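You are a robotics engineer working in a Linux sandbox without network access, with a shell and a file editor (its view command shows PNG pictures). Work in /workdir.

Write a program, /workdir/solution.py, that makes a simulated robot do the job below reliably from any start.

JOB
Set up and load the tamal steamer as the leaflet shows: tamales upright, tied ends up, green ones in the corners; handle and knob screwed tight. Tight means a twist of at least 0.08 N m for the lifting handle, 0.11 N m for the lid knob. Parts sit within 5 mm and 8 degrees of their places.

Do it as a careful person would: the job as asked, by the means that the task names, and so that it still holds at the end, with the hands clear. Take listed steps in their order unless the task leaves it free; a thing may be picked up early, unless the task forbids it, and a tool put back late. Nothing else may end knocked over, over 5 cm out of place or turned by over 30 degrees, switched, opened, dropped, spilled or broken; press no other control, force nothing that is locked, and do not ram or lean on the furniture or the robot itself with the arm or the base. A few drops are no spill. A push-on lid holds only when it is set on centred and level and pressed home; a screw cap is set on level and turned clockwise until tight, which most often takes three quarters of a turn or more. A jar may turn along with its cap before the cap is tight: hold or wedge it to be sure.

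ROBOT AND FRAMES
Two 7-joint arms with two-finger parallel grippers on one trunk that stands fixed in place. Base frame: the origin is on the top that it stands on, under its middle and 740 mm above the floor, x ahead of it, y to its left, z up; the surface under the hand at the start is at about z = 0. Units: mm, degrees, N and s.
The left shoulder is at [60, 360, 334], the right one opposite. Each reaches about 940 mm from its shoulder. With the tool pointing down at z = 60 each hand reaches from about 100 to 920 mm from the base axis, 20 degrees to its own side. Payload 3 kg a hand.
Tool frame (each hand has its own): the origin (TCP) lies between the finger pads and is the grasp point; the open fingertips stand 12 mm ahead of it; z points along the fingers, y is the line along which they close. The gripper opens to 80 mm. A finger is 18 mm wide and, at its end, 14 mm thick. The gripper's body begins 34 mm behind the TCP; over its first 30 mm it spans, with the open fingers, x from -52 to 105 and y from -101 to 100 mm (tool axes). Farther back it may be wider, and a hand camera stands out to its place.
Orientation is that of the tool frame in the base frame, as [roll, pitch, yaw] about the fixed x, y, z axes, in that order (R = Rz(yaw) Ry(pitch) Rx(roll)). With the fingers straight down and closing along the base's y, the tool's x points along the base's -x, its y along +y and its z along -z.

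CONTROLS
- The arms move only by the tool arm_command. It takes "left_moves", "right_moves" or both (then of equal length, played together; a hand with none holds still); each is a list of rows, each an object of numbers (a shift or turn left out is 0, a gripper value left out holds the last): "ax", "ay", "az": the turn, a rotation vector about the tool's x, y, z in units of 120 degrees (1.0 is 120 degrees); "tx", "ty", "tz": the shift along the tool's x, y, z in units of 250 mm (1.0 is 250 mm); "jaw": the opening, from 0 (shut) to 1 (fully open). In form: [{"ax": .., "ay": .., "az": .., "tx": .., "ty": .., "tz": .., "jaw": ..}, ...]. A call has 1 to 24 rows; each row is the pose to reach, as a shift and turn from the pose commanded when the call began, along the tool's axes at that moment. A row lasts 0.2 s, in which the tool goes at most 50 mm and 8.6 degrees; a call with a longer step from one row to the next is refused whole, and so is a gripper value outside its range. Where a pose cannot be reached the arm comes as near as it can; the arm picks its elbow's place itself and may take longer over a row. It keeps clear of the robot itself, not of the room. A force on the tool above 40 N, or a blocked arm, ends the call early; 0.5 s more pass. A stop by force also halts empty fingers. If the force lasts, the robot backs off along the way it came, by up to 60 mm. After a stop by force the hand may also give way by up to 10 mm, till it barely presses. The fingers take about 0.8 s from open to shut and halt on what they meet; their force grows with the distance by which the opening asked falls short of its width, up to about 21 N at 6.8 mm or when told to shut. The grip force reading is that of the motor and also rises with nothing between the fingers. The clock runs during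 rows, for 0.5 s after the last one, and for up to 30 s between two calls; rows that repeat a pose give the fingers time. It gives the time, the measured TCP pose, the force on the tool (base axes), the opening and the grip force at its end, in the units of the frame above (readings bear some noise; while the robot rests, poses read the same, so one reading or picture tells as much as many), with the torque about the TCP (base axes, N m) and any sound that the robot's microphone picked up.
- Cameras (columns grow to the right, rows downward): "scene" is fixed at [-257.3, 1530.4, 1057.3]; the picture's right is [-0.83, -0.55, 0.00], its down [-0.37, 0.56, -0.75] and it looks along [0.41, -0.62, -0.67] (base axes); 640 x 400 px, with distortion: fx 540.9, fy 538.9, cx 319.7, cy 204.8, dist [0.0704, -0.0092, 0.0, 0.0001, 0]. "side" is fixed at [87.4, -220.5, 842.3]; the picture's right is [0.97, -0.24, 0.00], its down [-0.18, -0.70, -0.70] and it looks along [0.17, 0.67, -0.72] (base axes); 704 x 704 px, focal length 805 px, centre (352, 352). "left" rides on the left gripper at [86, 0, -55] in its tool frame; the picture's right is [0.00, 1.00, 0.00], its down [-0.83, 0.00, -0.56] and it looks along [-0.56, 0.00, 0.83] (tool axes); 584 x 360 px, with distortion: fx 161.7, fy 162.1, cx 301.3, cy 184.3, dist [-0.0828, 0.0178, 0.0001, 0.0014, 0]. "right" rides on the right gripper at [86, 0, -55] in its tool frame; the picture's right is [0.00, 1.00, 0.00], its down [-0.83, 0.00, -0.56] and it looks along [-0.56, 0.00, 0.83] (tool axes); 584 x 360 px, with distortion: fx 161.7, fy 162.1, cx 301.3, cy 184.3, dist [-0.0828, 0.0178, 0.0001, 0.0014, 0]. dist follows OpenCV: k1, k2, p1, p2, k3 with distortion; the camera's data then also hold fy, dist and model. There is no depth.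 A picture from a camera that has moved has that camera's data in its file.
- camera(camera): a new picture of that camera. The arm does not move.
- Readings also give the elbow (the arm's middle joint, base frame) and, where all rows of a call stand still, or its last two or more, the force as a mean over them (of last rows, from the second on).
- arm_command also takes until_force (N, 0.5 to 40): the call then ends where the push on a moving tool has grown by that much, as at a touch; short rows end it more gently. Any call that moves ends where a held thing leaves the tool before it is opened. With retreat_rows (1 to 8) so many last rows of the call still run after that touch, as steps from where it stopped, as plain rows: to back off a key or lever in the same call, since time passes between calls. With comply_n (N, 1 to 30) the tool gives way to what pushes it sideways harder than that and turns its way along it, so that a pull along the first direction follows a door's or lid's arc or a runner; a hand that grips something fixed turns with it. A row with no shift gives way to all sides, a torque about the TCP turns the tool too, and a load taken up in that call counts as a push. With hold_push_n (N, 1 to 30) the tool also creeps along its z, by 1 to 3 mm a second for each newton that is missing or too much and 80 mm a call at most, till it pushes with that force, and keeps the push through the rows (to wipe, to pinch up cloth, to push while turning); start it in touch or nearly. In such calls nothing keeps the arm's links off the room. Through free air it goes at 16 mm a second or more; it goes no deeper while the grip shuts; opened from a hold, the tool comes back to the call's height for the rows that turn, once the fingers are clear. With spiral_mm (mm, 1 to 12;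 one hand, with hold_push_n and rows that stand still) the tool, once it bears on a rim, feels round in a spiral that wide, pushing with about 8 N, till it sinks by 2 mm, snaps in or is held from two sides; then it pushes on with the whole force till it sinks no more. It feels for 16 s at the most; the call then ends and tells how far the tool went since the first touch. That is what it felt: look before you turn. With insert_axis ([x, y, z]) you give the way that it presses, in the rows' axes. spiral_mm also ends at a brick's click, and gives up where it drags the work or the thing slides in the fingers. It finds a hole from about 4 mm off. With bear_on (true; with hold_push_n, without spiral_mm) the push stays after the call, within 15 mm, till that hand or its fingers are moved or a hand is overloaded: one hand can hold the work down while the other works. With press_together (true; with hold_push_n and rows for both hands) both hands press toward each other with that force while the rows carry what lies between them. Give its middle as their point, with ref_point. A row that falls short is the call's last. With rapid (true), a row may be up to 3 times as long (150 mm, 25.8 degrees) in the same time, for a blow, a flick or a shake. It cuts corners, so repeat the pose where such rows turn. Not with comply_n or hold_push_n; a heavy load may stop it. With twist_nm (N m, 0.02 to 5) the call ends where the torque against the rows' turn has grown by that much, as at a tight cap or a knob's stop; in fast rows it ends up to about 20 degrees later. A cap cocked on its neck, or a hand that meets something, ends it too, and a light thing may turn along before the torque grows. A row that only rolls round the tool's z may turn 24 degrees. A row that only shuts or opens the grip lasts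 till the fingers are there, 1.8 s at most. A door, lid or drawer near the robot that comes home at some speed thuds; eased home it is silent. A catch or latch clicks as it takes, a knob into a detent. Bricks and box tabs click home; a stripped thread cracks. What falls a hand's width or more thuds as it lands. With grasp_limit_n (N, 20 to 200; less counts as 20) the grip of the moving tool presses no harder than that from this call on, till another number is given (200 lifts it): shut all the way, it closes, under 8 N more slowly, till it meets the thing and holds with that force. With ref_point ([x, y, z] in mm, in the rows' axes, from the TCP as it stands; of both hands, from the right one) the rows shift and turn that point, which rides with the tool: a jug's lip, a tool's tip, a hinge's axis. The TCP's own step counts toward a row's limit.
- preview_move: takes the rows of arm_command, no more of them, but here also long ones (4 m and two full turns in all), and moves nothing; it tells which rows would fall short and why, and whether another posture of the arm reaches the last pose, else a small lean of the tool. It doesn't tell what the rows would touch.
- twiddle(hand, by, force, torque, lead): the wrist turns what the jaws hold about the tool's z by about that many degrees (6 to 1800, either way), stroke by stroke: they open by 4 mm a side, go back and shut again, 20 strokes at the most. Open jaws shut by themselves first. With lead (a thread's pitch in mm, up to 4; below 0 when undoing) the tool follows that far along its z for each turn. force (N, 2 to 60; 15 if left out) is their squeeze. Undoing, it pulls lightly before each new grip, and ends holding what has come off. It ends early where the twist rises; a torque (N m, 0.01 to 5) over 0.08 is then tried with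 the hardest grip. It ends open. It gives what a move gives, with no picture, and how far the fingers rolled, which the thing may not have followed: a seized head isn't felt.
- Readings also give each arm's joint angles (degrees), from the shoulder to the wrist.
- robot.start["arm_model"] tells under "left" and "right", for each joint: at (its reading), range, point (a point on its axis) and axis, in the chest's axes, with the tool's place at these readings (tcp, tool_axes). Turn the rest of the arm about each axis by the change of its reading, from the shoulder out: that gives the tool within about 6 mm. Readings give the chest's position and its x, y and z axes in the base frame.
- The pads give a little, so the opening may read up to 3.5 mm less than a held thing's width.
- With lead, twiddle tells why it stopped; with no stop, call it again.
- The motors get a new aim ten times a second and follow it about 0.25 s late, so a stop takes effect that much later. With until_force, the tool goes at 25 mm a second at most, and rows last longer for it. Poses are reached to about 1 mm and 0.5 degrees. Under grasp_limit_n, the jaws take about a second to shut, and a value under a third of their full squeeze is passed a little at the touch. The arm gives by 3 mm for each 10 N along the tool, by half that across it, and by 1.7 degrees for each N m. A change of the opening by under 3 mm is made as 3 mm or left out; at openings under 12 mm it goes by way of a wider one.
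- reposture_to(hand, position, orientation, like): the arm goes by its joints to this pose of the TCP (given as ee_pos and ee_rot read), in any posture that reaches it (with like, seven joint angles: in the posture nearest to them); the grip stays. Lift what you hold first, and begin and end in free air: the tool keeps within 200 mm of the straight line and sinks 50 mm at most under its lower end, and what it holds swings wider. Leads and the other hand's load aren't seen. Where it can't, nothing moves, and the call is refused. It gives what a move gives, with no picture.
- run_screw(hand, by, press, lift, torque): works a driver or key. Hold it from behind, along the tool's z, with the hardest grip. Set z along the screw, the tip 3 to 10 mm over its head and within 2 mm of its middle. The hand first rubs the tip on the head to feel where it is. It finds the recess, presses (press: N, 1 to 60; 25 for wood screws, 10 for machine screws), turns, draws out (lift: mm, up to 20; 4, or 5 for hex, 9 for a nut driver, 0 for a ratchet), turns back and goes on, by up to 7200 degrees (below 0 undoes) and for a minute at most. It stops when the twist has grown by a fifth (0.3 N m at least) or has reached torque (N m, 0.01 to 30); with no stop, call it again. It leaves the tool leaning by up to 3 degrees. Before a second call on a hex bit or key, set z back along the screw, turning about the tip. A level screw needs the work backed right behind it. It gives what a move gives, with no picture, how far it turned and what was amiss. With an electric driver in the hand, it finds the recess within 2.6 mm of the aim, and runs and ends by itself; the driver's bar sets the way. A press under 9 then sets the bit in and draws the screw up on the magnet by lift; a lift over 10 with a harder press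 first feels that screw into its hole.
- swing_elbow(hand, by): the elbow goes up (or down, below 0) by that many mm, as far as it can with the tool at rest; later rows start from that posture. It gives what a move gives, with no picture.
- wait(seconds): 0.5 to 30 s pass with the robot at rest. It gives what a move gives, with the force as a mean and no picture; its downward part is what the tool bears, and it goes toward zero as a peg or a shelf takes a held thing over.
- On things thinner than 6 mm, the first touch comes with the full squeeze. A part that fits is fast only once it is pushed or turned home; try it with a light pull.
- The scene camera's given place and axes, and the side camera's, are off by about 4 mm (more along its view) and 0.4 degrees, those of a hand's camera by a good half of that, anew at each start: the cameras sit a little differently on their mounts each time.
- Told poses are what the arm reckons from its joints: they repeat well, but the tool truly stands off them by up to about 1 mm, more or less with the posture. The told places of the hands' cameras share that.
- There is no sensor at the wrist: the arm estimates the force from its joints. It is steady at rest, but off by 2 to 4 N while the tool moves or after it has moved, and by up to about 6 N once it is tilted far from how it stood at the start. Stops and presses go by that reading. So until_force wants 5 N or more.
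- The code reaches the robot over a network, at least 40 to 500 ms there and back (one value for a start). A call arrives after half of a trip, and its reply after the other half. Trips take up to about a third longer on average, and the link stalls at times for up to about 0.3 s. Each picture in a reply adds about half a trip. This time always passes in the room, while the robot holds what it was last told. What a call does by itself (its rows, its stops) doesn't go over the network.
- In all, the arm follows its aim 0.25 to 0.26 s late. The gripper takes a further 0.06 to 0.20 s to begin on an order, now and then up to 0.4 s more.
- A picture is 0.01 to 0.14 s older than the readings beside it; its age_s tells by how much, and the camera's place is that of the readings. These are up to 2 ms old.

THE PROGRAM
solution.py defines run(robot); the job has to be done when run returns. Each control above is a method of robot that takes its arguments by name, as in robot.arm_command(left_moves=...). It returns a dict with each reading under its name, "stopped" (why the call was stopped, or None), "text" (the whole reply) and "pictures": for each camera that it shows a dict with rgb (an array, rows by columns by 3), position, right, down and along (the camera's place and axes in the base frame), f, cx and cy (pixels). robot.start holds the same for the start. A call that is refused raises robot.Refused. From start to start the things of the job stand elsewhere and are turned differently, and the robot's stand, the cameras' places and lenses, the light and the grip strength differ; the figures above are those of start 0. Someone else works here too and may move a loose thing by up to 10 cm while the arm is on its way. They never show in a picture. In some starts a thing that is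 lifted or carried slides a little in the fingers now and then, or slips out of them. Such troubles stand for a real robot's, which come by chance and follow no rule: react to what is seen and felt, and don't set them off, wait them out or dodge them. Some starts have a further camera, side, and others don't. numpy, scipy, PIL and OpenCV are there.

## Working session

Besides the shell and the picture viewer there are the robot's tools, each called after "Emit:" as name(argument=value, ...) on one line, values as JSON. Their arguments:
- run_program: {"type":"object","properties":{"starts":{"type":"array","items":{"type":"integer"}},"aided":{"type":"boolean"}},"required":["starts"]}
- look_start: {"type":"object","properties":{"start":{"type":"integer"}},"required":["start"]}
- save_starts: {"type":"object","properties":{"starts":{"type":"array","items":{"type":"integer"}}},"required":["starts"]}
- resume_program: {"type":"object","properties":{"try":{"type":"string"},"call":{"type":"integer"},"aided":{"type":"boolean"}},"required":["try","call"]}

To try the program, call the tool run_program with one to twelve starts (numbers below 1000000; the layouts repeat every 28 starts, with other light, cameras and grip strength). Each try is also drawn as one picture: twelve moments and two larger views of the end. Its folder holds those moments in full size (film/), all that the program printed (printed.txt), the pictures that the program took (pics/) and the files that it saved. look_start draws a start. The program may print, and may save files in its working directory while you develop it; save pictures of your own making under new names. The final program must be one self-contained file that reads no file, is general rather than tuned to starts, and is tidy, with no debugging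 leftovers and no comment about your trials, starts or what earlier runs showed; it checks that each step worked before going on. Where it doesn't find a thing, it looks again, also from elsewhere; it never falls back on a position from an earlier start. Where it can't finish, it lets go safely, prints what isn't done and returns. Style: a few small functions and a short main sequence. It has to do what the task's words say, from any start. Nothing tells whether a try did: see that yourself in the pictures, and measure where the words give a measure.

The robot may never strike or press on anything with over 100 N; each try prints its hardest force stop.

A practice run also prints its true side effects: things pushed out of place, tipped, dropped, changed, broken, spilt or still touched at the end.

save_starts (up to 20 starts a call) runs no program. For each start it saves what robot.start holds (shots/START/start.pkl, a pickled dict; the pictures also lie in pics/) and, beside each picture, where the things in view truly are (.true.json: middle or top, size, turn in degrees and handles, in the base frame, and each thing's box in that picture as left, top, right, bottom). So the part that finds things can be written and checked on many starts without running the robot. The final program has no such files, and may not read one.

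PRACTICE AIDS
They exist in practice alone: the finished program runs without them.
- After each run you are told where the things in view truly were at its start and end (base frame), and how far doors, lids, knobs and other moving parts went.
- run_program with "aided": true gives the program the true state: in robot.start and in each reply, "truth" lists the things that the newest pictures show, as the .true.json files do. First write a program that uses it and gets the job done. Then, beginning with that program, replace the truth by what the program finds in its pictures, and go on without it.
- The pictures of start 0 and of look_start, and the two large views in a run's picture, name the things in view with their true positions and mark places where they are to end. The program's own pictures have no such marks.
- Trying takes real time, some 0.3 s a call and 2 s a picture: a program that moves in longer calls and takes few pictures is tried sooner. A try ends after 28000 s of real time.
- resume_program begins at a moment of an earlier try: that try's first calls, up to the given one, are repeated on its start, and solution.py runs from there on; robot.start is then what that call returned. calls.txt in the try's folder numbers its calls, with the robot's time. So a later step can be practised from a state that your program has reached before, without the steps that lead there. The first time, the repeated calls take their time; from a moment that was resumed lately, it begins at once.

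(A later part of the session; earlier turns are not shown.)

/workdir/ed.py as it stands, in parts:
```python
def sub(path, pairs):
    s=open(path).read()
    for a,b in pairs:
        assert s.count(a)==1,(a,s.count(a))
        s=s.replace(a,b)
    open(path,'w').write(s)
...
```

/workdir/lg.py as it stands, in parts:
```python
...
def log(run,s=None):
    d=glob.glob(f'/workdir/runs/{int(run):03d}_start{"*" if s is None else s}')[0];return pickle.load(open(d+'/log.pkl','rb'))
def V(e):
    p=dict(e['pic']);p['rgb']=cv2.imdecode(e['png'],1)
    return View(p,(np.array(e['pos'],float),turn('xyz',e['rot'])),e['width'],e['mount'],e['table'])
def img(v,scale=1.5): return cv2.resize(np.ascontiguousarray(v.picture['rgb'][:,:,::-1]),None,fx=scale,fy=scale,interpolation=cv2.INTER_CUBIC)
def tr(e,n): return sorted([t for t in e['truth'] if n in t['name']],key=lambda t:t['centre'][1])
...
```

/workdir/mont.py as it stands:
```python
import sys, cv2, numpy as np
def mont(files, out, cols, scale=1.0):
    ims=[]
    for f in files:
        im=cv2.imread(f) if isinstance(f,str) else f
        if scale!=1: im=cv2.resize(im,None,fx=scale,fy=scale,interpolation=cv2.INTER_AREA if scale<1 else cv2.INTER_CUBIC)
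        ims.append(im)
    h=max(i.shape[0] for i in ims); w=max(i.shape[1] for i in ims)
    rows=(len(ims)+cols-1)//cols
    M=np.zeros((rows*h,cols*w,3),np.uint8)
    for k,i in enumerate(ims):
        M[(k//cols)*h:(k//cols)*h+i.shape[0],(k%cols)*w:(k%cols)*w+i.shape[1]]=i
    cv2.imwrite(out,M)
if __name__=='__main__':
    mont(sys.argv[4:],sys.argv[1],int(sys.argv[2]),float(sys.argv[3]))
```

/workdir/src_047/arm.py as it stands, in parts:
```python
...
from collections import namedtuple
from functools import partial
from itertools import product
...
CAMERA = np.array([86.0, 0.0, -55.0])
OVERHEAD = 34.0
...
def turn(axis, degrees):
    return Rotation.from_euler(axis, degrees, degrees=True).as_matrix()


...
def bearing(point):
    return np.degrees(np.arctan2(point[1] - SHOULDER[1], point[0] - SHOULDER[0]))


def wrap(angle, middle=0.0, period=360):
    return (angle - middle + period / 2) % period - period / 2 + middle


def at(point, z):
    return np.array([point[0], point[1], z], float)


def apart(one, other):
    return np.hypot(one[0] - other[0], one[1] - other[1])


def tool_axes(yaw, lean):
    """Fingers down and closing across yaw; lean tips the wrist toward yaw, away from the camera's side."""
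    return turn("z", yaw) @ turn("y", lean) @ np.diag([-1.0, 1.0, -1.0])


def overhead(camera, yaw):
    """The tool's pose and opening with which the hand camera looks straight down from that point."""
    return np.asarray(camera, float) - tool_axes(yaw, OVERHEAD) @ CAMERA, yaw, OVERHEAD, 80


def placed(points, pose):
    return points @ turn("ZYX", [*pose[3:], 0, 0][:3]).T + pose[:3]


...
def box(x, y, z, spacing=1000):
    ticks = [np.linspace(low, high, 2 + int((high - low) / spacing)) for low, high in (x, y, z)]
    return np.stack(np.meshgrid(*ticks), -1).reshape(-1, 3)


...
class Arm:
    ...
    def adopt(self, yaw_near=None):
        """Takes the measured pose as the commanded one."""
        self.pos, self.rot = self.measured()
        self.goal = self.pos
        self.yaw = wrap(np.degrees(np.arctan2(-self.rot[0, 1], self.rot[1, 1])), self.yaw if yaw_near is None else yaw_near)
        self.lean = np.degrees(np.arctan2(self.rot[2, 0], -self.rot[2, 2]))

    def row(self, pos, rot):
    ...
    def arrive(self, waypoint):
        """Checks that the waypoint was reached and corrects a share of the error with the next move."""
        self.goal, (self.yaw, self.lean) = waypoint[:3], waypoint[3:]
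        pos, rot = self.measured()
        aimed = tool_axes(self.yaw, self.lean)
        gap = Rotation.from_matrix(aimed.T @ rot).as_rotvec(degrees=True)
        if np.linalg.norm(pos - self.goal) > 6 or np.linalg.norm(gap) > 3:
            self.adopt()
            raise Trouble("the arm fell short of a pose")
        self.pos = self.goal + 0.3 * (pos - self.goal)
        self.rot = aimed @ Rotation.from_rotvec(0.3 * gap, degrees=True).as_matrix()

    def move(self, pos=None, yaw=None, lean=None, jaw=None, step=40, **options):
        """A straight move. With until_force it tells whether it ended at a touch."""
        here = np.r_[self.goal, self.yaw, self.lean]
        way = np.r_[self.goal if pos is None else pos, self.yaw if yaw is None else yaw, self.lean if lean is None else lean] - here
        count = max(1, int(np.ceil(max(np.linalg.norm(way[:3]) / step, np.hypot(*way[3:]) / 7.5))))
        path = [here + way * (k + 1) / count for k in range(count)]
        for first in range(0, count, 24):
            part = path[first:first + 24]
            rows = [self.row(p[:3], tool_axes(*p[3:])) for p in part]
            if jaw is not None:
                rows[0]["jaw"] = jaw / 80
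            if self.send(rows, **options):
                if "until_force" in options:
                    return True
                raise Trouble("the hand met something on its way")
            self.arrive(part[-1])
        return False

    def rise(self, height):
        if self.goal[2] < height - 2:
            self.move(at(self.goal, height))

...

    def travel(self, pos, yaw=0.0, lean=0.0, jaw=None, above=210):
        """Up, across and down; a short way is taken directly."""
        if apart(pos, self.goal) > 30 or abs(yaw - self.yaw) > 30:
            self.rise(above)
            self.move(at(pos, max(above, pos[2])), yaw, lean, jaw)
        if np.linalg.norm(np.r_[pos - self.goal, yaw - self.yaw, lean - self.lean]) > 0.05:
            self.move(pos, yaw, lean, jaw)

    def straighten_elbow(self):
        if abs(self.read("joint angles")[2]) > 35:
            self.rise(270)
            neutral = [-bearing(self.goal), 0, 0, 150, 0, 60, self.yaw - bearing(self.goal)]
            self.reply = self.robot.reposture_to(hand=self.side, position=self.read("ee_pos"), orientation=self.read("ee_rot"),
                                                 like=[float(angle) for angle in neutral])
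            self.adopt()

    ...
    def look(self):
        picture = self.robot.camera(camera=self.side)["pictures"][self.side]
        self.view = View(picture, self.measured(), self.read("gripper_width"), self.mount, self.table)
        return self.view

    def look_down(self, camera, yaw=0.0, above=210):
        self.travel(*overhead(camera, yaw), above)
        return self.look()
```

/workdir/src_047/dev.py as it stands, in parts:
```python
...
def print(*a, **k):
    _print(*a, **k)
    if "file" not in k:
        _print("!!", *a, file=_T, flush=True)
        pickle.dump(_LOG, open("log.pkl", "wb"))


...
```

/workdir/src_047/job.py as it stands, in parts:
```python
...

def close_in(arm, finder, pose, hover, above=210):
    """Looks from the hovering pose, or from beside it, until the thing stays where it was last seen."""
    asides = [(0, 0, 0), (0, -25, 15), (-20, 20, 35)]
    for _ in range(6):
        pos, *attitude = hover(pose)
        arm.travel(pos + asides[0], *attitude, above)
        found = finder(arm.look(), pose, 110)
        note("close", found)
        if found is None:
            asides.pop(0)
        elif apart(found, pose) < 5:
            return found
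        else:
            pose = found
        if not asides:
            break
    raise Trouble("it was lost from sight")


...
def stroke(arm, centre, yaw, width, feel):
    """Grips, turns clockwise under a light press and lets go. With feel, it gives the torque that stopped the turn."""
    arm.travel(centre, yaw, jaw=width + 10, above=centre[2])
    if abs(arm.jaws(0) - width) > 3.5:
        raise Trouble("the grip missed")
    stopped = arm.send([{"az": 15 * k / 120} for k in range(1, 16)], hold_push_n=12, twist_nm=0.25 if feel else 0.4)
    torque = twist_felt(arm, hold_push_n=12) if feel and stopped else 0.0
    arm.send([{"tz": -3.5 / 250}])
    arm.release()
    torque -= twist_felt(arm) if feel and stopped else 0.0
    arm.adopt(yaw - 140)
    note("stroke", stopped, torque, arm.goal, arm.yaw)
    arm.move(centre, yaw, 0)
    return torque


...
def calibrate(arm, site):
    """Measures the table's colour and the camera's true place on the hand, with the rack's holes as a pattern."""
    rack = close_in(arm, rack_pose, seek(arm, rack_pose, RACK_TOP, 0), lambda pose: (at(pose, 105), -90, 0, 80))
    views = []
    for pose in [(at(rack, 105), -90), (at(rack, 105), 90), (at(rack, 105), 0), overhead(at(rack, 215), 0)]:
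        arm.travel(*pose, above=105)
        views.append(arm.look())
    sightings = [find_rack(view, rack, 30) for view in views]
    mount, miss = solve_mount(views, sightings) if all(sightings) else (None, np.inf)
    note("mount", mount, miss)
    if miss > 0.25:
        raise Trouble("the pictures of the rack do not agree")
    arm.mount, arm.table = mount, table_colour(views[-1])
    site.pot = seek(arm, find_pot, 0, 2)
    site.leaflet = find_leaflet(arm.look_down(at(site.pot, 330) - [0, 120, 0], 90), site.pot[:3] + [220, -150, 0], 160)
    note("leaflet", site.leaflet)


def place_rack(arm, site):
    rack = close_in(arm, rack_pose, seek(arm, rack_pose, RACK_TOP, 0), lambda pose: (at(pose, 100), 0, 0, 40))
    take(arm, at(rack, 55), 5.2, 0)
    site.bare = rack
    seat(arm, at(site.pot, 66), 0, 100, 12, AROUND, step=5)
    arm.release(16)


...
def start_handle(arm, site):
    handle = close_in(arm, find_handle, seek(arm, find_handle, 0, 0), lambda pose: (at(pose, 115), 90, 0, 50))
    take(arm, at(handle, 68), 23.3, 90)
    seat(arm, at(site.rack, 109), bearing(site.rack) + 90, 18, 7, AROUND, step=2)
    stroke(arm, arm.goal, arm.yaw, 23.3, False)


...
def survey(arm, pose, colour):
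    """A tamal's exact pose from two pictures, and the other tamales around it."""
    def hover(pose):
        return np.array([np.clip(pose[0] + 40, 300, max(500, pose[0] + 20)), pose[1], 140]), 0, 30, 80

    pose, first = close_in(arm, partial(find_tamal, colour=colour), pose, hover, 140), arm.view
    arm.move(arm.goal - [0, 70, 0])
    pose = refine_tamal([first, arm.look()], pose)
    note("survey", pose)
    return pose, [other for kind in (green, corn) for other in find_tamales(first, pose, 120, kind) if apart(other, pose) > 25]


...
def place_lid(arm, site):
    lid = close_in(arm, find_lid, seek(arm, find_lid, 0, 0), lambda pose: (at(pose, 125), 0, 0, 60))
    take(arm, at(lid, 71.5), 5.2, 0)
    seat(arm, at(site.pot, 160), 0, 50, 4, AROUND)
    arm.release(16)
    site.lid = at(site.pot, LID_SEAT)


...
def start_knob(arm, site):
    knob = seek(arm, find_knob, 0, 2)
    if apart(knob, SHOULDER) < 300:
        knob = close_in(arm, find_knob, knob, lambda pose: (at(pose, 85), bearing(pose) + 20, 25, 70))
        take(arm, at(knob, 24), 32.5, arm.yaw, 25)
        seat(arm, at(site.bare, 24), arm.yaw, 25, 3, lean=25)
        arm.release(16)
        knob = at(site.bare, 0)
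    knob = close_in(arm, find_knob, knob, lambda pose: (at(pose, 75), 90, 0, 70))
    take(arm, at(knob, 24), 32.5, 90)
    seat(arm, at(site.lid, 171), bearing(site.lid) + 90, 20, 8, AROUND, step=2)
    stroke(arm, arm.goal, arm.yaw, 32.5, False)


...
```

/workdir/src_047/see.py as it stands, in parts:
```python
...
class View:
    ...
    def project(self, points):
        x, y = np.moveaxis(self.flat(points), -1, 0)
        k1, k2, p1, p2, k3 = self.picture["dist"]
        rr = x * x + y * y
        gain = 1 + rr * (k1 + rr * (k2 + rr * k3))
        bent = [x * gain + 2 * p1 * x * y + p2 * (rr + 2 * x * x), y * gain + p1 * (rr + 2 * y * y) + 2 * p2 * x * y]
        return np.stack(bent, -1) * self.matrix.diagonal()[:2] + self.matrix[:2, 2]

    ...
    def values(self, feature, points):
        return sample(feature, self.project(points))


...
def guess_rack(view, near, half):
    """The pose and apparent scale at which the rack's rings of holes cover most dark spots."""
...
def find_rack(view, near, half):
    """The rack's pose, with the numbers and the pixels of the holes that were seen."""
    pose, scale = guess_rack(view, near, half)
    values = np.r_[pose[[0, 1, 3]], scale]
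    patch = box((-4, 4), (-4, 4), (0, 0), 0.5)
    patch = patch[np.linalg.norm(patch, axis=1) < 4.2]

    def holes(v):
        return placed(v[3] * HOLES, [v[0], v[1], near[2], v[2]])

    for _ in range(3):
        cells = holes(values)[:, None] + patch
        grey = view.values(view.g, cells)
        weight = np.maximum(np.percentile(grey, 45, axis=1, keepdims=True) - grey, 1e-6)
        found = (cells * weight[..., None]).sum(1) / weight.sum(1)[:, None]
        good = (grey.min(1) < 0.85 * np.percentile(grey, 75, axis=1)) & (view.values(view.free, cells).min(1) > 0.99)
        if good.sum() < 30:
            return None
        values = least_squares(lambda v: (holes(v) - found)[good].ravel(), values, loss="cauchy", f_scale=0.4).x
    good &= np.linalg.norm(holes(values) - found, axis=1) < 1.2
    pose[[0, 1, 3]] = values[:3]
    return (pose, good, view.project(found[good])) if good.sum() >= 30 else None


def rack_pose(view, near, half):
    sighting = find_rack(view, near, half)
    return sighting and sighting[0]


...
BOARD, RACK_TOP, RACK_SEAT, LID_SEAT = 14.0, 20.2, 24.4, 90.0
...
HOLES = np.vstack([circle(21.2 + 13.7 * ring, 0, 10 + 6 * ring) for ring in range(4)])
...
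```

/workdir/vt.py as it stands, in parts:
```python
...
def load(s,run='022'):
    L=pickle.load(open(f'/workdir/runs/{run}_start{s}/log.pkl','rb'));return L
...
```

```bash
cd /workdir && cat src/dev.py build.py ed.py lg.py sm.sh tv.sh; cat exp/e15.py; cat d2.py d3.py d4.py; ls
```

```text
# ---- development hook ----
import pickle, traceback
_LOG = []
_T = open("trace.txt", "w")
_ARM = []


def note(*items):
    def f(x):
        if isinstance(x, (np.ndarray, float, np.floating)):
            return str(np.round(x, 2).tolist())
        return str(x)[:110]
    print("   #", *map(f, items), file=_T, flush=True)


_look, _send, _attempt, _run = Arm.look, Arm.send, attempt, run


def _dev_look(self):
    r = self.robot.camera(camera=self.side)
    c = r["pictures"][self.side]
    ok, jpg = cv2.imencode(".png", np.asarray(c["rgb"]))
    _LOG.append(dict(tag=traceback.extract_stack()[-2].name, step=_ARM[-1] if _ARM else "", pic={k: v for k, v in c.items() if k != "rgb"}, png=jpg, truth=r.get("truth"),
                     pos=self.read("ee_pos"), rot=self.read("ee_rot"), width=self.read("gripper_width"), mount=self.mount, table=self.table))
    print("   look", len(_LOG) - 1, file=_T, flush=True)
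    self.view = View(c, self.measured(), self.read("gripper_width"), self.mount, self.table)
    return self.view


def _dev_send(self, rows, **options):
    try:
        return _send(self, rows, **options)
    finally:
        r = self.reply
        extra = [l[:110] for l in r["text"].split("\n") if l.strip() and not l.startswith(("left", "right", "chest", "clock", "stops so far"))]
        names = "<".join([f.name for f in traceback.extract_stack()[-2:-7:-1] if f.name not in ("move", "attempt", "run", "rise")][:2])
        j = lambda v: ",".join(map(str, v))
        print(f"{r['clock']:.0f} {self.side[0]} {names} n{len(rows)}", j(self.read("ee_pos")), f"y{wrap(self.read('ee_rot')[2]+180):.0f} l{-self.read('ee_rot')[1]:.0f}", "F", j(self.read("force")), "T", self.read("torque")[2],
              "w", self.read("gripper_width"), self.read("grip_force"), "q", j([round(q) for q in self.read("joint angles")]), *extra, file=_T, flush=True)


def attempt(arm, site, name, act, check):
    _ARM.append(name)
    print("==", name, {k: getattr(v, "__name__", v) for k, v in act.keywords.items()}, file=_T, flush=True)
    return _attempt(arm, site, name, act, check)


_print = print


def print(*a, **k):
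    _print(*a, **k)
    if "file" not in k:
        _print("!!", *a, file=_T, flush=True)
        pickle.dump(_LOG, open("log.pkl", "wb"))


def run(robot):
    try:
        _run(robot)
    finally:
        pickle.dump(_LOG, open("log.pkl", "wb"))


Arm.look, Arm.send = _dev_look, _dev_send
import sys,re
parts=[open(f'/workdir/src/{n}.py').read().strip('\n') for n in ('arm','see','job')]
text='\n\n\n'.join(parts)+'\n'
if sys.argv[1:2]==['final']:
    text=''.join(l for l in text.splitlines(True) if not l.strip().startswith('note('))
else:
    text+=open('/workdir/src/dev.py').read()+'\n'+'\n'.join(sys.argv[1:])+'\n'
open('/workdir/solution.py','w').write(text)
compile(text,'solution.py','exec');print(len(text.splitlines()),'lines')
def sub(path, pairs):
    s=open(path).read()
    for a,b in pairs:
        assert s.count(a)==1,(a,s.count(a))
        s=s.replace(a,b)
    open(path,'w').write(s)
def between(path,a,b,new):
    s=open(path).read();i=s.index(a);j=s.index(b,i)
    open(path,'w').write(s[:i]+new+s[j:])
A,S,J='src/arm.py','src/see.py','src/job.py'
import pickle,glob,numpy as np,cv2,sys
exec(open('/workdir/src/arm.py').read());exec(open('/workdir/src/see.py').read())
note=print
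exec(open('/workdir/src/job.py').read())
from mont import mont
np.set_printoptions(suppress=True,precision=2,linewidth=200)
def log(run,s=None):
    d=glob.glob(f'/workdir/runs/{int(run):03d}_start{"*" if s is None else s}')[0];return pickle.load(open(d+'/log.pkl','rb'))
def V(e):
    p=dict(e['pic']);p['rgb']=cv2.imdecode(e['png'],1)
    return View(p,(np.array(e['pos'],float),turn('xyz',e['rot'])),e['width'],e['mount'],e['table'])
def img(v,scale=1.5): return cv2.resize(np.ascontiguousarray(v.picture['rgb'][:,:,::-1]),None,fx=scale,fy=scale,interpolation=cv2.INTER_CUBIC)
def tr(e,n): return sorted([t for t in e['truth'] if n in t['name']],key=lambda t:t['centre'][1])
def rect(v,c,half,pitch):
    ch=[v.plan(np.float32(np.asarray(v.picture['rgb'])[:,:,k]),np.array(c,float),half,pitch)[0] for k in (2,1,0)]
    return np.uint8(np.clip(np.dstack(ch),0,255))
def draw(v,solids,pose,scale=3,pad=25,crop=True):
    im=img(v,scale);p,n=outline(v,solids,pose);px=v.project(placed(p,pose))
    for q in px[::2]: cv2.circle(im,tuple(np.int32(np.round((q+.5)*scale-.5))),1,(0,255,255),-1)
    if crop and len(px):
        lo=np.maximum(px.min(0)-pad,0)*scale;hi=(px.max(0)+pad)*scale
        im=im[int(lo[1]):int(hi[1]),int(lo[0]):int(hi[0])]
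    return im
if __name__=='__main__':
    run,s=sys.argv[1].split('_');L=log(run,s);ks=[int(k) for k in sys.argv[2:]]
    mont([img(V(L[k]),1.5 if len(ks)<3 else 1) for k in ks],'v/a.png',1 if len(ks)<3 else 2)
#!/bin/bash
# sm.sh RUN : troubles with context
for d in /workdir/runs/$(printf %03d $1)_start*; do echo "--- $(basename $d)"; grep -B${2:-1} '^!! [TN][ro]' $d/trace.txt | grep -v "^--" | sed 's/the commanded pose.*//; s/(left hand)//; s/the force on the tool changed by as much as was asked/touch/' | cut -c1-190; grep "passed its limit" $d/trace.txt | cut -c1-110; done
#!/bin/bash
# tv.sh RUN_START from to  : compact trace view
f=$(ls -d /workdir/runs/$(printf %03d ${1%_*})_start${1#*_})/trace.txt
sed -n "/${2:-==}/,/${3:-ZZZ}/p" $f | grep -v "twist_felt" | sed 's/the commanded pose.*//; s/(left hand)//; s/the force on the tool changed by as much as was asked/touch/' | if [ -z "$Q" ]; then sed 's/ q [-0-9,]*//' | grep -v "travel<"; else cat; fi | cut -c1-190
def _run(robot):
    arm = Arm(robot, "left"); Arm(robot, "right").travel(np.array([420.0, -360.0, 380.0]), above=380)
    site = SimpleNamespace(pot=None, stand=None, spot=None, lid=None, tight=set())
    rng = np.random.default_rng(int(abs(robot.start["pictures"]["scene"]["position"][0]) * 100))
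    for d in STEPS[:3]:
        attempt(arm, site, *d)
    drops = [(0, 2), (1, 2), (2, 3), (1, 3)][rng.integers(4)]
    for k, d in enumerate(STEPS[5:9]):
        if k not in drops:
            attempt(arm, site, *d); continue
        plain, f = Arm.send, rng.uniform(0, 0.9)
        def send(self, rows, **o):
            if self.taken_at and self.goal[2] > 200:
                rows[int(f * len(rows))]["jaw"] = 0.15
                plain(self, rows, **o); self.adopt(); self.taken_at = None
                raise Trouble("let go")
            return plain(self, rows, **o)
        Arm.send = send
        try:
            d[1](arm, site)
        except Trouble as t:
            pass
        Arm.send = plain
        robot.wait(seconds=1)
        g = (site.pot[:3] + site.stand[:3]) / 2
        for off in [(0, 0), (-110, 30), (0, 110), (110, 30), (60, -110), (-60, -110)]:
            arm.look_down(at(g[:2] + off, 290), 0, above=190); _LOG[-1].update(tag=f"drop {k} {f:.2f}", site=dict(vars(site)))
        if k == drops[1]: break
from lg import *
import time
def silvery(view):
    tint = cv2.blur(ratio(view.b, view.r), (3, 3))
    plain = np.maximum(ramp(tint, 1.02, 1.1), ramp(view.g, 0.55, 0.4)) * ramp(tint, 0.75, 0.9) * ramp(tint, 3.0, 2.2)
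    return plain * ramp(cv2.blur(np.float32(thin_dark(view.g, 5) > 0.12), (9, 9)), 0.14, 0.06)
def colours(view):
    return np.log(np.dstack([view.r, view.g, view.b]) + 0.1)
def steepest_drop(feature, pixels, normals, reach):
    offsets = np.arange(-reach, reach + 0.1, 0.25)
    rays = pixels[:, None] + offsets[:, None] * normals[:, None]
    drop = sample(feature, rays - 0.75 * normals[:, None]) - sample(feature, rays + 0.75 * normals[:, None])
    drop = drop if feature.ndim == 2 else np.tanh(np.linalg.norm(drop, axis=2) * 2)
    best = np.argmax(drop * np.exp(-0.5 * (offsets / reach) ** 2), 1)
    weight = np.maximum(drop, 0) ** 3 * (abs(offsets - offsets[best, None]) <= 1.25) + 1e-12
    return (weight * offsets).sum(1) / weight.sum(1), drop[np.arange(len(drop)), best]
def plate(half):
    b=box((-half,half),(-27,27),(-1.5,1.5),20)
    return [b[(abs(b[:,0])==half)|(abs(b[:,1])==27)]]
def samples():
    for s in [0,2,4,6,9,13,15,17,19,22]:
        L=log(49,s);ks=[k for k,e in enumerate(L) if e['tag'].startswith('drop')][::6]
        for k in ks:
            n=int(L[k]['tag'].split()[1]);yield s,k,n,[V(e) for e in L[k:k+6]],L[k]
if __name__=='__main__':
    ims=[]
    for s,k,n,views,e in samples():
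        if n<2:
            for v in views:
                c=np.int32(v.project(at((e['site']['pot'][:2]+e['site']['stand'][:2])/2-[0,30],30)))
                im=cv2.copyMakeBorder(cv2.cvtColor(np.uint8(255*silvery(v)),cv2.COLOR_GRAY2BGR),150,150,150,150,0);ims.append(im[c[1]+60:c[1]+240,c[0]+20:c[0]+280])
    mont(ims,'v/a.png',6)
from d2 import *
def silvery(view):
    tint = cv2.blur(ratio(view.b, view.r), (3, 3))
    return np.maximum(ramp(tint, 1.02, 1.1), ramp(view.g, 0.55, 0.4)) * ramp(tint, 0.75, 0.9) * ramp(tint, 3.0, 2.2)
def plate_probes(half,slot):
    along=np.linspace(-half+6,half-6,8);P=[[x,27*s,0,0,s,0] for x in along for s in (1,-1)]+[[half*s,y,0,s,0,0] for y in (-18,-6,6,18) for s in (1,-1)]
    return np.array(P,float)
def hidden(view, points, pot):
    share = (98 - points[..., 2:]) / (view.place[2] - points[..., 2:])
    inside = [np.linalg.norm((p - pot[:3])[..., :2], axis=-1) < 93 for p in (points, points + share * (view.place - points))]
    return (share[..., 0] > 0) & (inside[0] != inside[1])
def search(views, colour, probes, near, pot, seed=0, avoid=()):
    rng = np.random.default_rng(seed)
    layers = [np.dstack([colours(view), colour(view)]) for view in views]
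    def score(poses, margin):
        axes = turn("ZYX", poses[:, 3:]).transpose(0, 2, 1)
        points, out = probes[:, :3] @ axes + poses[:, None, :3], margin * probes[:, 3:] @ axes
        total, count = 0, 0
        for view, layer in zip(views, layers):
            inner, outer = view.values(layer, points - out), view.values(layer, points + out)
            seen = view.values(view.free, points) * ~hidden(view, points, pot)
            step = np.tanh(3 * np.linalg.norm((inner - outer)[..., :3], axis=2))
            total, count = total + seen * inner[..., 3] * (1 - outer[..., 3] + step), count + seen
        return (total / (count + 1)).mean(1) / 2 + 0.02 * np.minimum(points[..., 2].min(1), 0) - sum((np.linalg.norm(poses[:,:3]-a,axis=1)<25)*(abs(np.cos(np.radians(poses[:,5])))<0.35) for a in avoid)
    poses = at(near, 55).tolist() + [0, 0, 0] + rng.uniform(-1, 1, (12000, 6)) * [150, 150, 55, 180, 35, 90]
    for margin, keep in zip(np.geomspace(12, 1.5, 24), np.geomspace(500, 8, 24).astype(int)):
        scores = score(poses, margin)
        if len(poses)<12000:
            b=scores.reshape(n,-1).argmax(0); idx=b*(len(poses)//n)+np.arange(len(b)); poses,scores=poses[idx],scores[idx]
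        order=np.argsort(-scores)[:keep];poses,scores=poses[order],scores[order];best=poses[0],scores[0]
        n=max(6,800//keep)
        poses=(poses+rng.normal(size=(n,len(poses),6))*margin*np.linspace(0,1.2,n)[:,None,None]).reshape(-1,6)
    return best
if __name__=='__main__':
  ims=[]
  for s,k,n,views,e in samples():
    site=e['site'];half=84.5 if n<2 else 76;t0=time.time()
    avoid=[placed(np.array([0,y,33.]),site['stand']) for y in (-85,-51,-17,17)[n+1:]]+[at(divider_place(SimpleNamespace(**site),j<2,(-1,1)[j%2]),51) for j in range(n)]
    pose,sc=search(views,silvery if n<2 else red,plate_probes(half,1),(site['pot'][:2]+site['stand'][:2])/2,site['pot'],avoid=avoid)
    T=min([t for t in e['truth'] if ('silver' if n<2 else 'red') in t['name']],key=lambda t:np.linalg.norm(pose[:3]-t['centre']))
    nz=turn('ZYX',pose[3:])[2]
    print(s,k,n,pose.round(0),round(sc,2),'err',(pose[:3]-T['centre']).round(0),round(wrap(pose[3]-T['yaw'],0,180)),'tilt',round(np.degrees(np.arccos(abs(nz[1])))),T['tilt'],f'{time.time()-t0:.1f}s')
    im=draw(views[0 if apart(pose,site['pot'])>90 else 4],plate(half),pose,2,30);ims.append(cv2.resize(im,(260,260)))
  mont(ims,'v/a.png',7)
from d3 import *
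def mk(a,b,c,d):
  def silvery(view):
    tint = cv2.blur(ratio(view.b, view.r), (3, 3))
    plain = np.maximum(ramp(tint, 1.02, 1.07), ramp(view.g, 0.65, 0.5)) * ramp(tint, 0.75, 0.9) * ramp(tint, 3.0, 2.2)
    holes = cv2.morphologyEx(np.float32(thin_dark(view.g, 5) > a), cv2.MORPH_CLOSE, np.ones((b, b)))
    return plain * (1 - cv2.morphologyEx(holes, cv2.MORPH_OPEN, np.ones((c, c))))
  return silvery
SS=[x for x in samples() if x[2]<2]
for par in [(0.08,11,11,0),(0.12,13,13,0),(0.05,11,11,0)]:
  f=mk(*par);print(par);ims=[]
  for s,k,n,views,e in SS:
    site=e['site'];out=[]
    avoid=[placed(np.array([0,y,33.]),site['stand']) for y in (-85,-51,-17,17)[n+1:]]+[at(divider_place(SimpleNamespace(**site),j<2,(-1,1)[j%2]),51) for j in range(n)]
    T=max([t for t in e['truth'] if 'silver' in t['name']],key=lambda t:t['tilt'])
    for seed in range(3):
        pose,sc=search(views,f,plate_probes(84.5,1),(site['pot'][:2]+site['stand'][:2])/2,site['pot'],seed,avoid=avoid)
        out.append(f"{sc:.2f} {(pose[:3]-T['centre']).round(0)} {np.degrees(np.arccos(abs(turn('ZYX',pose[3:])[2,1]))):.0f}")
    print(s,k,T['tilt'],*out,sep=' | ')
    for v in views:
                c=np.int32(v.project(at((e['site']['pot'][:2]+e['site']['stand'][:2])/2-[0,30],30)))
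                im=cv2.copyMakeBorder(cv2.cvtColor(np.uint8(255*f(v)),cv2.COLOR_GRAY2BGR),150,150,150,150,0);ims.append(im[c[1]+60:c[1]+240,c[0]+20:c[0]+280])
  if par[0]==0.08: mont(ims,'v/a.png',6)
build.py
c1.py
c2.py
c3.py
c4.py
c5.py
c6.py
c7.py
c8.py
c9.py
d1.py
d2.py
d3.py
d4.py
dump.py
ed.py
endcheck.py
exp
explib.py
geo.py
kin.py
lay.py
lf.py
lg.py
mont.py
mounts.pkl
pics
runs
s1.py
s10.py
s11.py
s12.py
s2.py
s3.py
s4.py
s5.py
s6.py
s7.py
s8.py
s9.py
shots
sm.sh
solution.py
src
src_029
src_047
st1.py
start0
t0.py
t1.py
t10.py
t11.py
t12.py
t2.py
t3.py
t4.py
t5.py
t6.py
t7.py
t8.py
t9.py
tv.sh
v
vt.py
x1.py
```

```bash
cd /workdir && cat > f1.py <<'E'
from lg import *
def contrast(view, near, half):
    pose, scale = guess_rack(view, near, half)
    patch = box((-4, 4), (-4, 4), (0, 0), 0.5);patch = patch[np.linalg.norm(patch, axis=1) < 4.2]
    cells=placed(scale*HOLES,pose)[:,None]+patch
    grey=view.values(view.g,cells);ok=view.values(view.free,cells).min(1)>.99
    c=1-grey.min(1)/np.percentile(grey,75,axis=1)
    return pose,np.sort(c*ok)[::-1][[10,29,50]],np.median(np.asarray(view.picture['rgb'])[tuple(np.int32(view.project(pose[:3]+[14,0,0]))[::-1].clip(0,359))])
L=log(49,25)
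for e in L[:8]:
    v=V(e);T=tr(e,'rack');print(e['tag'],*contrast(v,at(v.place,RACK_TOP),330),T and T[0]['centre'])
for s in (72,73,76):
  L=log(48,s)
  for e in L[:6]:
    v=V(e);T=tr(e,'rack');print(s,e['tag'],*contrast(v,at(v.place,RACK_TOP),330),T and T[0]['centre'])
L=log(49,25);mont([img(V(L[0]),1.5)],'v/a.png',1)
E
python3 f1.py; grep -rn "preview" exp/*.py | head -3; grep -rh -A3 "preview" runs/00*/printed.txt 2>/dev/null | head -10
```

```text
look_down [246.2 972.   20.2  99. ] [0.17 0.13 0.1 ] 255.0 [246.0, 970.0, 25.0]
look_down [380.3 602.1  20.2  71. ] [0.71 0.37 0.14] 179.0 [246.0, 970.0, 25.0]
look_down [215.8 545.6  20.2 137. ] [0.96 0.66 0.36] 0.0 [246.0, 970.0, 25.0]
look_down [283.7  34.8  20.2 142. ] [0.42 0.2  0.11] 105.0 [246.0, 970.0, 25.0]
look_down [189.6 570.5  20.2 174. ] [0.93 0.74 0.53] 12.0 [246.0, 970.0, 25.0]
look_down [242.6 966.6  20.2  99. ] [0.16 0.14 0.12] 212.0 [246.0, 970.0, 25.0]
look_down [246.  971.1  20.2  99. ] [0.16 0.12 0.1 ] 255.0 [246.0, 970.0, 25.0]
look_down [461.5 -35.   20.2  78. ] [0.33 0.17 0.06] 219.0 [246.0, 970.0, 25.0]
72 look_down [206.5 956.8  20.2  91. ] [0.29 0.25 0.2 ] 255.0 [209.0, 956.0, 25.0]
72 close_in [205.1 956.9  20.2  91. ] [0.91 0.87 0.76] 92.0 [209.0, 956.0, 25.0]
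72 calibrate [205.  957.6  20.2  91. ] [0.93 0.88 0.76] 76.0 [209.0, 956.0, 25.0]
72 calibrate [212.2 953.3  20.2  91. ] [0.89 0.84 0.7 ] 154.0 [209.0, 956.0, 25.0]
72 calibrate [206.1 952.3  20.2  91. ] [0.88 0.84 0.75] 184.0 [209.0, 956.0, 25.0]
72 calibrate [206.9 951.7  20.2  91. ] [0.8  0.77 0.75] 107.0 [209.0, 956.0, 25.0]
73 look_down [226.7 935.7  20.2  72. ] [0.43 0.37 0.33] 230.0 [228.0, 933.0, 25.0]
73 close_in [227.5 932.   20.2  72. ] [0.91 0.88 0.84] 85.0 [228.0, 933.0, 25.0]
73 calibrate [227.4 933.   20.2  72. ] [0.91 0.88 0.84] 91.0 [228.0, 933.0, 25.0]
73 calibrate [228.4 932.5  20.2  72. ] [0.86 0.82 0.69] 173.0 [228.0, 933.0, 25.0]
73 calibrate [227.5 932.2  20.2  72. ] [0.91 0.88 0.85] 107.0 [228.0, 933.0, 25.0]
73 calibrate [227.5 932.6  20.2  72. ] [0.88 0.85 0.84] 115.0 [228.0, 933.0, 25.0]
76 look_down [301.  965.4  20.2  54. ] [0.25 0.22 0.2 ] 231.0 [302.0, 961.0, 25.0]
76 close_in [300.9 964.1  20.2  54. ] [0.91 0.84 0.7 ] 53.0 [302.0, 961.0, 25.0]
76 calibrate [302.7 964.6  20.2  54. ] [0.89 0.82 0.71] 62.0 [302.0, 961.0, 25.0]
76 calibrate [299.  957.6  20.2  54. ] [0.91 0.81 0.7 ] 216.0 [302.0, 961.0, 25.0]
76 calibrate [297.  962.3  20.2  54. ] [0.88 0.84 0.74] 148.0 [302.0, 961.0, 25.0]
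76 calibrate [298.2 961.9  20.2  54. ] [0.76 0.73 0.71] 123.0 [302.0, 961.0, 25.0]
exp/e5.py:18:    print(robot.preview_move(left_moves=[{'tz': 0}])['text'][:300], file=f)
```

View /workdir/v/a.png

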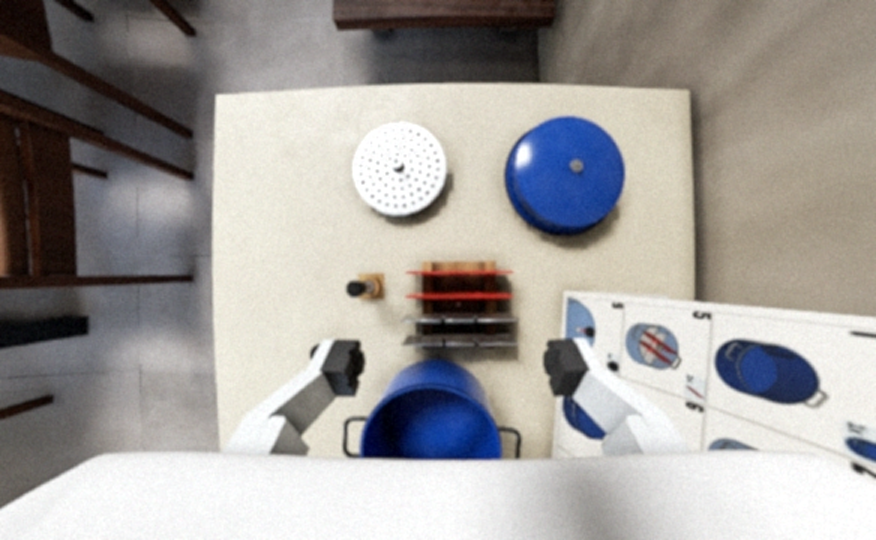

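```bash
cd /workdir && cat > p1.py <<'E'
from ed import *
sub(S,[("grey.min(1) < 0.85 * np","grey.min(1) < 0.94 * np")])
sub(A,[
('''def tool_axes(yaw, lean):
    """Fingers down and closing across yaw; lean tips the wrist toward yaw, away from the camera's side."""
    return turn("z", yaw) @ turn("y", lean) @ np.diag([-1.0, 1.0, -1.0])
''','''def tool_axes(yaw, lean, bank=0.0):
    """Fingers down and closing across yaw; lean tips the wrist toward yaw, away from the camera, and bank tips it sideways."""
    return turn("ZYX", np.stack([yaw, lean, bank], -1)) * [-1, 1, -1]
'''),
('''    """The tool's pose and opening with which the hand camera looks straight down from that point."""
    return np.asarray(camera, float) - tool_axes(yaw, OVERHEAD) @ CAMERA, yaw, OVERHEAD, 80
''','''    """The tool's pose with which the hand camera looks straight down from that point."""
    return np.asarray(camera, float) - tool_axes(yaw, OVERHEAD) @ CAMERA, yaw, OVERHEAD
'''),
('''        self.yaw = wrap(np.degrees(np.arctan2(-self.rot[0, 1], self.rot[1, 1])), self.yaw if yaw_near is None else yaw_near)
        self.lean = np.degrees(np.arctan2(self.rot[2, 0], -self.rot[2, 2]))
''','''        yaw, self.lean, self.bank = Rotation.from_matrix(self.rot * [-1, 1, -1]).as_euler("ZYX", degrees=True)
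        self.yaw = wrap(yaw, self.yaw if yaw_near is None else yaw_near)
'''),
("self.goal, (self.yaw, self.lean) = waypoint[:3], waypoint[3:]","self.goal, (self.yaw, self.lean, self.bank) = waypoint[:3], waypoint[3:]"),
("aimed = tool_axes(self.yaw, self.lean)","aimed = tool_axes(*waypoint[3:])"),
("def move(self, pos=None, yaw=None, lean=None, jaw=None, step=40, **options):","def move(self, pos=None, yaw=None, lean=None, bank=None, jaw=None, step=40, **options):"),
('''        here = np.r_[self.goal, self.yaw, self.lean]
        way = np.r_[self.goal if pos is None else pos, self.yaw if yaw is None else yaw, self.lean if lean is None else lean] - here
        count = max(1, int(np.ceil(max(np.linalg.norm(way[:3]) / step, np.hypot(*way[3:]) / 7.5))))
''','''        here = (self.goal, self.yaw, self.lean, self.bank)
        way = np.hstack([0 * old if new is None else new - old for old, new in zip(here, (pos, yaw, lean, bank))])
        count = max(1, int(np.ceil(max(np.linalg.norm(way[:3]) / step, np.hypot(abs(way[3]) + abs(way[5]), way[4]) / 7.5))))
'''),
("path = [here + way * (k + 1)","path = [np.hstack(here) + way * (k + 1)"),
("def travel(self, pos, yaw=0.0, lean=0.0, jaw=None, above=210):","def travel(self, pos, yaw=0.0, lean=0.0, bank=0.0, jaw=None, above=210):"),
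("self.move(at(pos, max(above, pos[2])), yaw, lean, jaw)","self.move(at(pos, max(above, pos[2])), yaw, lean, bank, jaw)"),
('''yaw - self.yaw, lean - self.lean]) > 0.05:
            self.move(pos, yaw, lean, jaw)''','''yaw - self.yaw, lean - self.lean, bank - self.bank]) > 0.05:
            self.move(pos, yaw, lean, bank, jaw)'''),
('''            self.rise(270)
            neutral''','''            with suppress(Trouble):
                self.rise(270)
            neutral'''),
("from functools","from contextlib import suppress\nfrom functools"),
('''        self.travel(*overhead(camera, yaw), above)
        return self.look()''','''        self.straighten_elbow()
        self.travel(*overhead(camera, yaw), jaw=80, above=above)
        return self.look()'''),
])
sub(J,[
("def close_in(arm, finder, pose, hover, above=210):","def close_in(arm, finder, pose, hover, jaw=80, above=210):"),
("arm.travel(pos + asides[0], *attitude, above)","arm.travel(pos + asides[0], *attitude, jaw=jaw, above=above)"),
("(at(pose, 105), -90, 0, 80))","(at(pose, 105), -90))"),
("(at(pose, 100), 0, 0, 40))","(at(pose, 100), 0), 40)"),
("(at(pose, 115), 90, 0, 50))","(at(pose, 115), 90), 50)"),
("pose[1], 140]), 0, 30, 80","pose[1], 140]), 0, 30"),
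("pose, hover, 140), arm.view","pose, hover, above=140), arm.view"),
("(at(pose, 125), 0, 0, 60))","(at(pose, 125), 0), 60)"),
("bearing(pose) + 20, 25, 70))","bearing(pose) + 20, 25), 70)"),
("(at(pose, 75), 90, 0, 70))","(at(pose, 75), 90), 70)"),
("arm.move(centre, yaw, 0)","arm.move(centre, yaw, 0, 0)"),
])
E
python3 p1.py && cat > f2.py <<'E'
from lg import *
n=bad=miss=0
for run in (46,48,49):
  for d in sorted(glob.glob(f'runs/{run:03d}_*')):
    L=pickle.load(open(d+'/log.pkl','rb'))
    ks=[k for k,e in enumerate(L) if e['tag']=='look_down']
    for k in ks[:4]+ks[8:40:6]:
        e=L[k];v=V(e);T=tr(e,'rack');p=rack_pose(v,at(v.place,RACK_TOP),330);n+=1
        if p is not None and (not T or apart(p,T[0]['centre'])>25): bad+=1;print(d,k,p,T and T[0]['centre'],find_rack(v,at(v.place,RACK_TOP),330)[1].sum())
        if k==0: print(d[5:],None if p is None else find_rack(v,at(v.place,RACK_TOP),330)[1].sum(),end='; ')
print(n,bad)
E
time python3 f2.py
```

```text
046_start57 75; 046_start59 76; 046_start60 76; 046_start61 76; 046_start62 76; 046_start65 76; 046_start66 76; 046_start67 76; 046_start68 76; 046_start69 74; 046_start70 76; 046_start71 75; 048_start72 75; 048_start73 76; 048_start74 76; 048_start75 76; 048_start76 76; 048_start78 76; 048_start79 76; 048_start80 76; 048_start81 76; 048_start82 76; 049_start0 76; 049_start11 76; 049_start13 75; runs/049_start13 8 [433.61 575.93  20.2   33.55] [129.0, 919.0, 25.0] 30
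049_start15 74; 049_start17 76; 049_start19 76; 049_start2 75; 049_start22 76; 049_start25 71; runs/049_start25 20 [180.58 571.11  20.2   95.6 ] [246.0, 970.0, 25.0] 30
049_start4 76; 049_start6 76; 049_start9 76; 285 2
real	1m38.345s
user	1m35.400s
sys	0m4.017s
```

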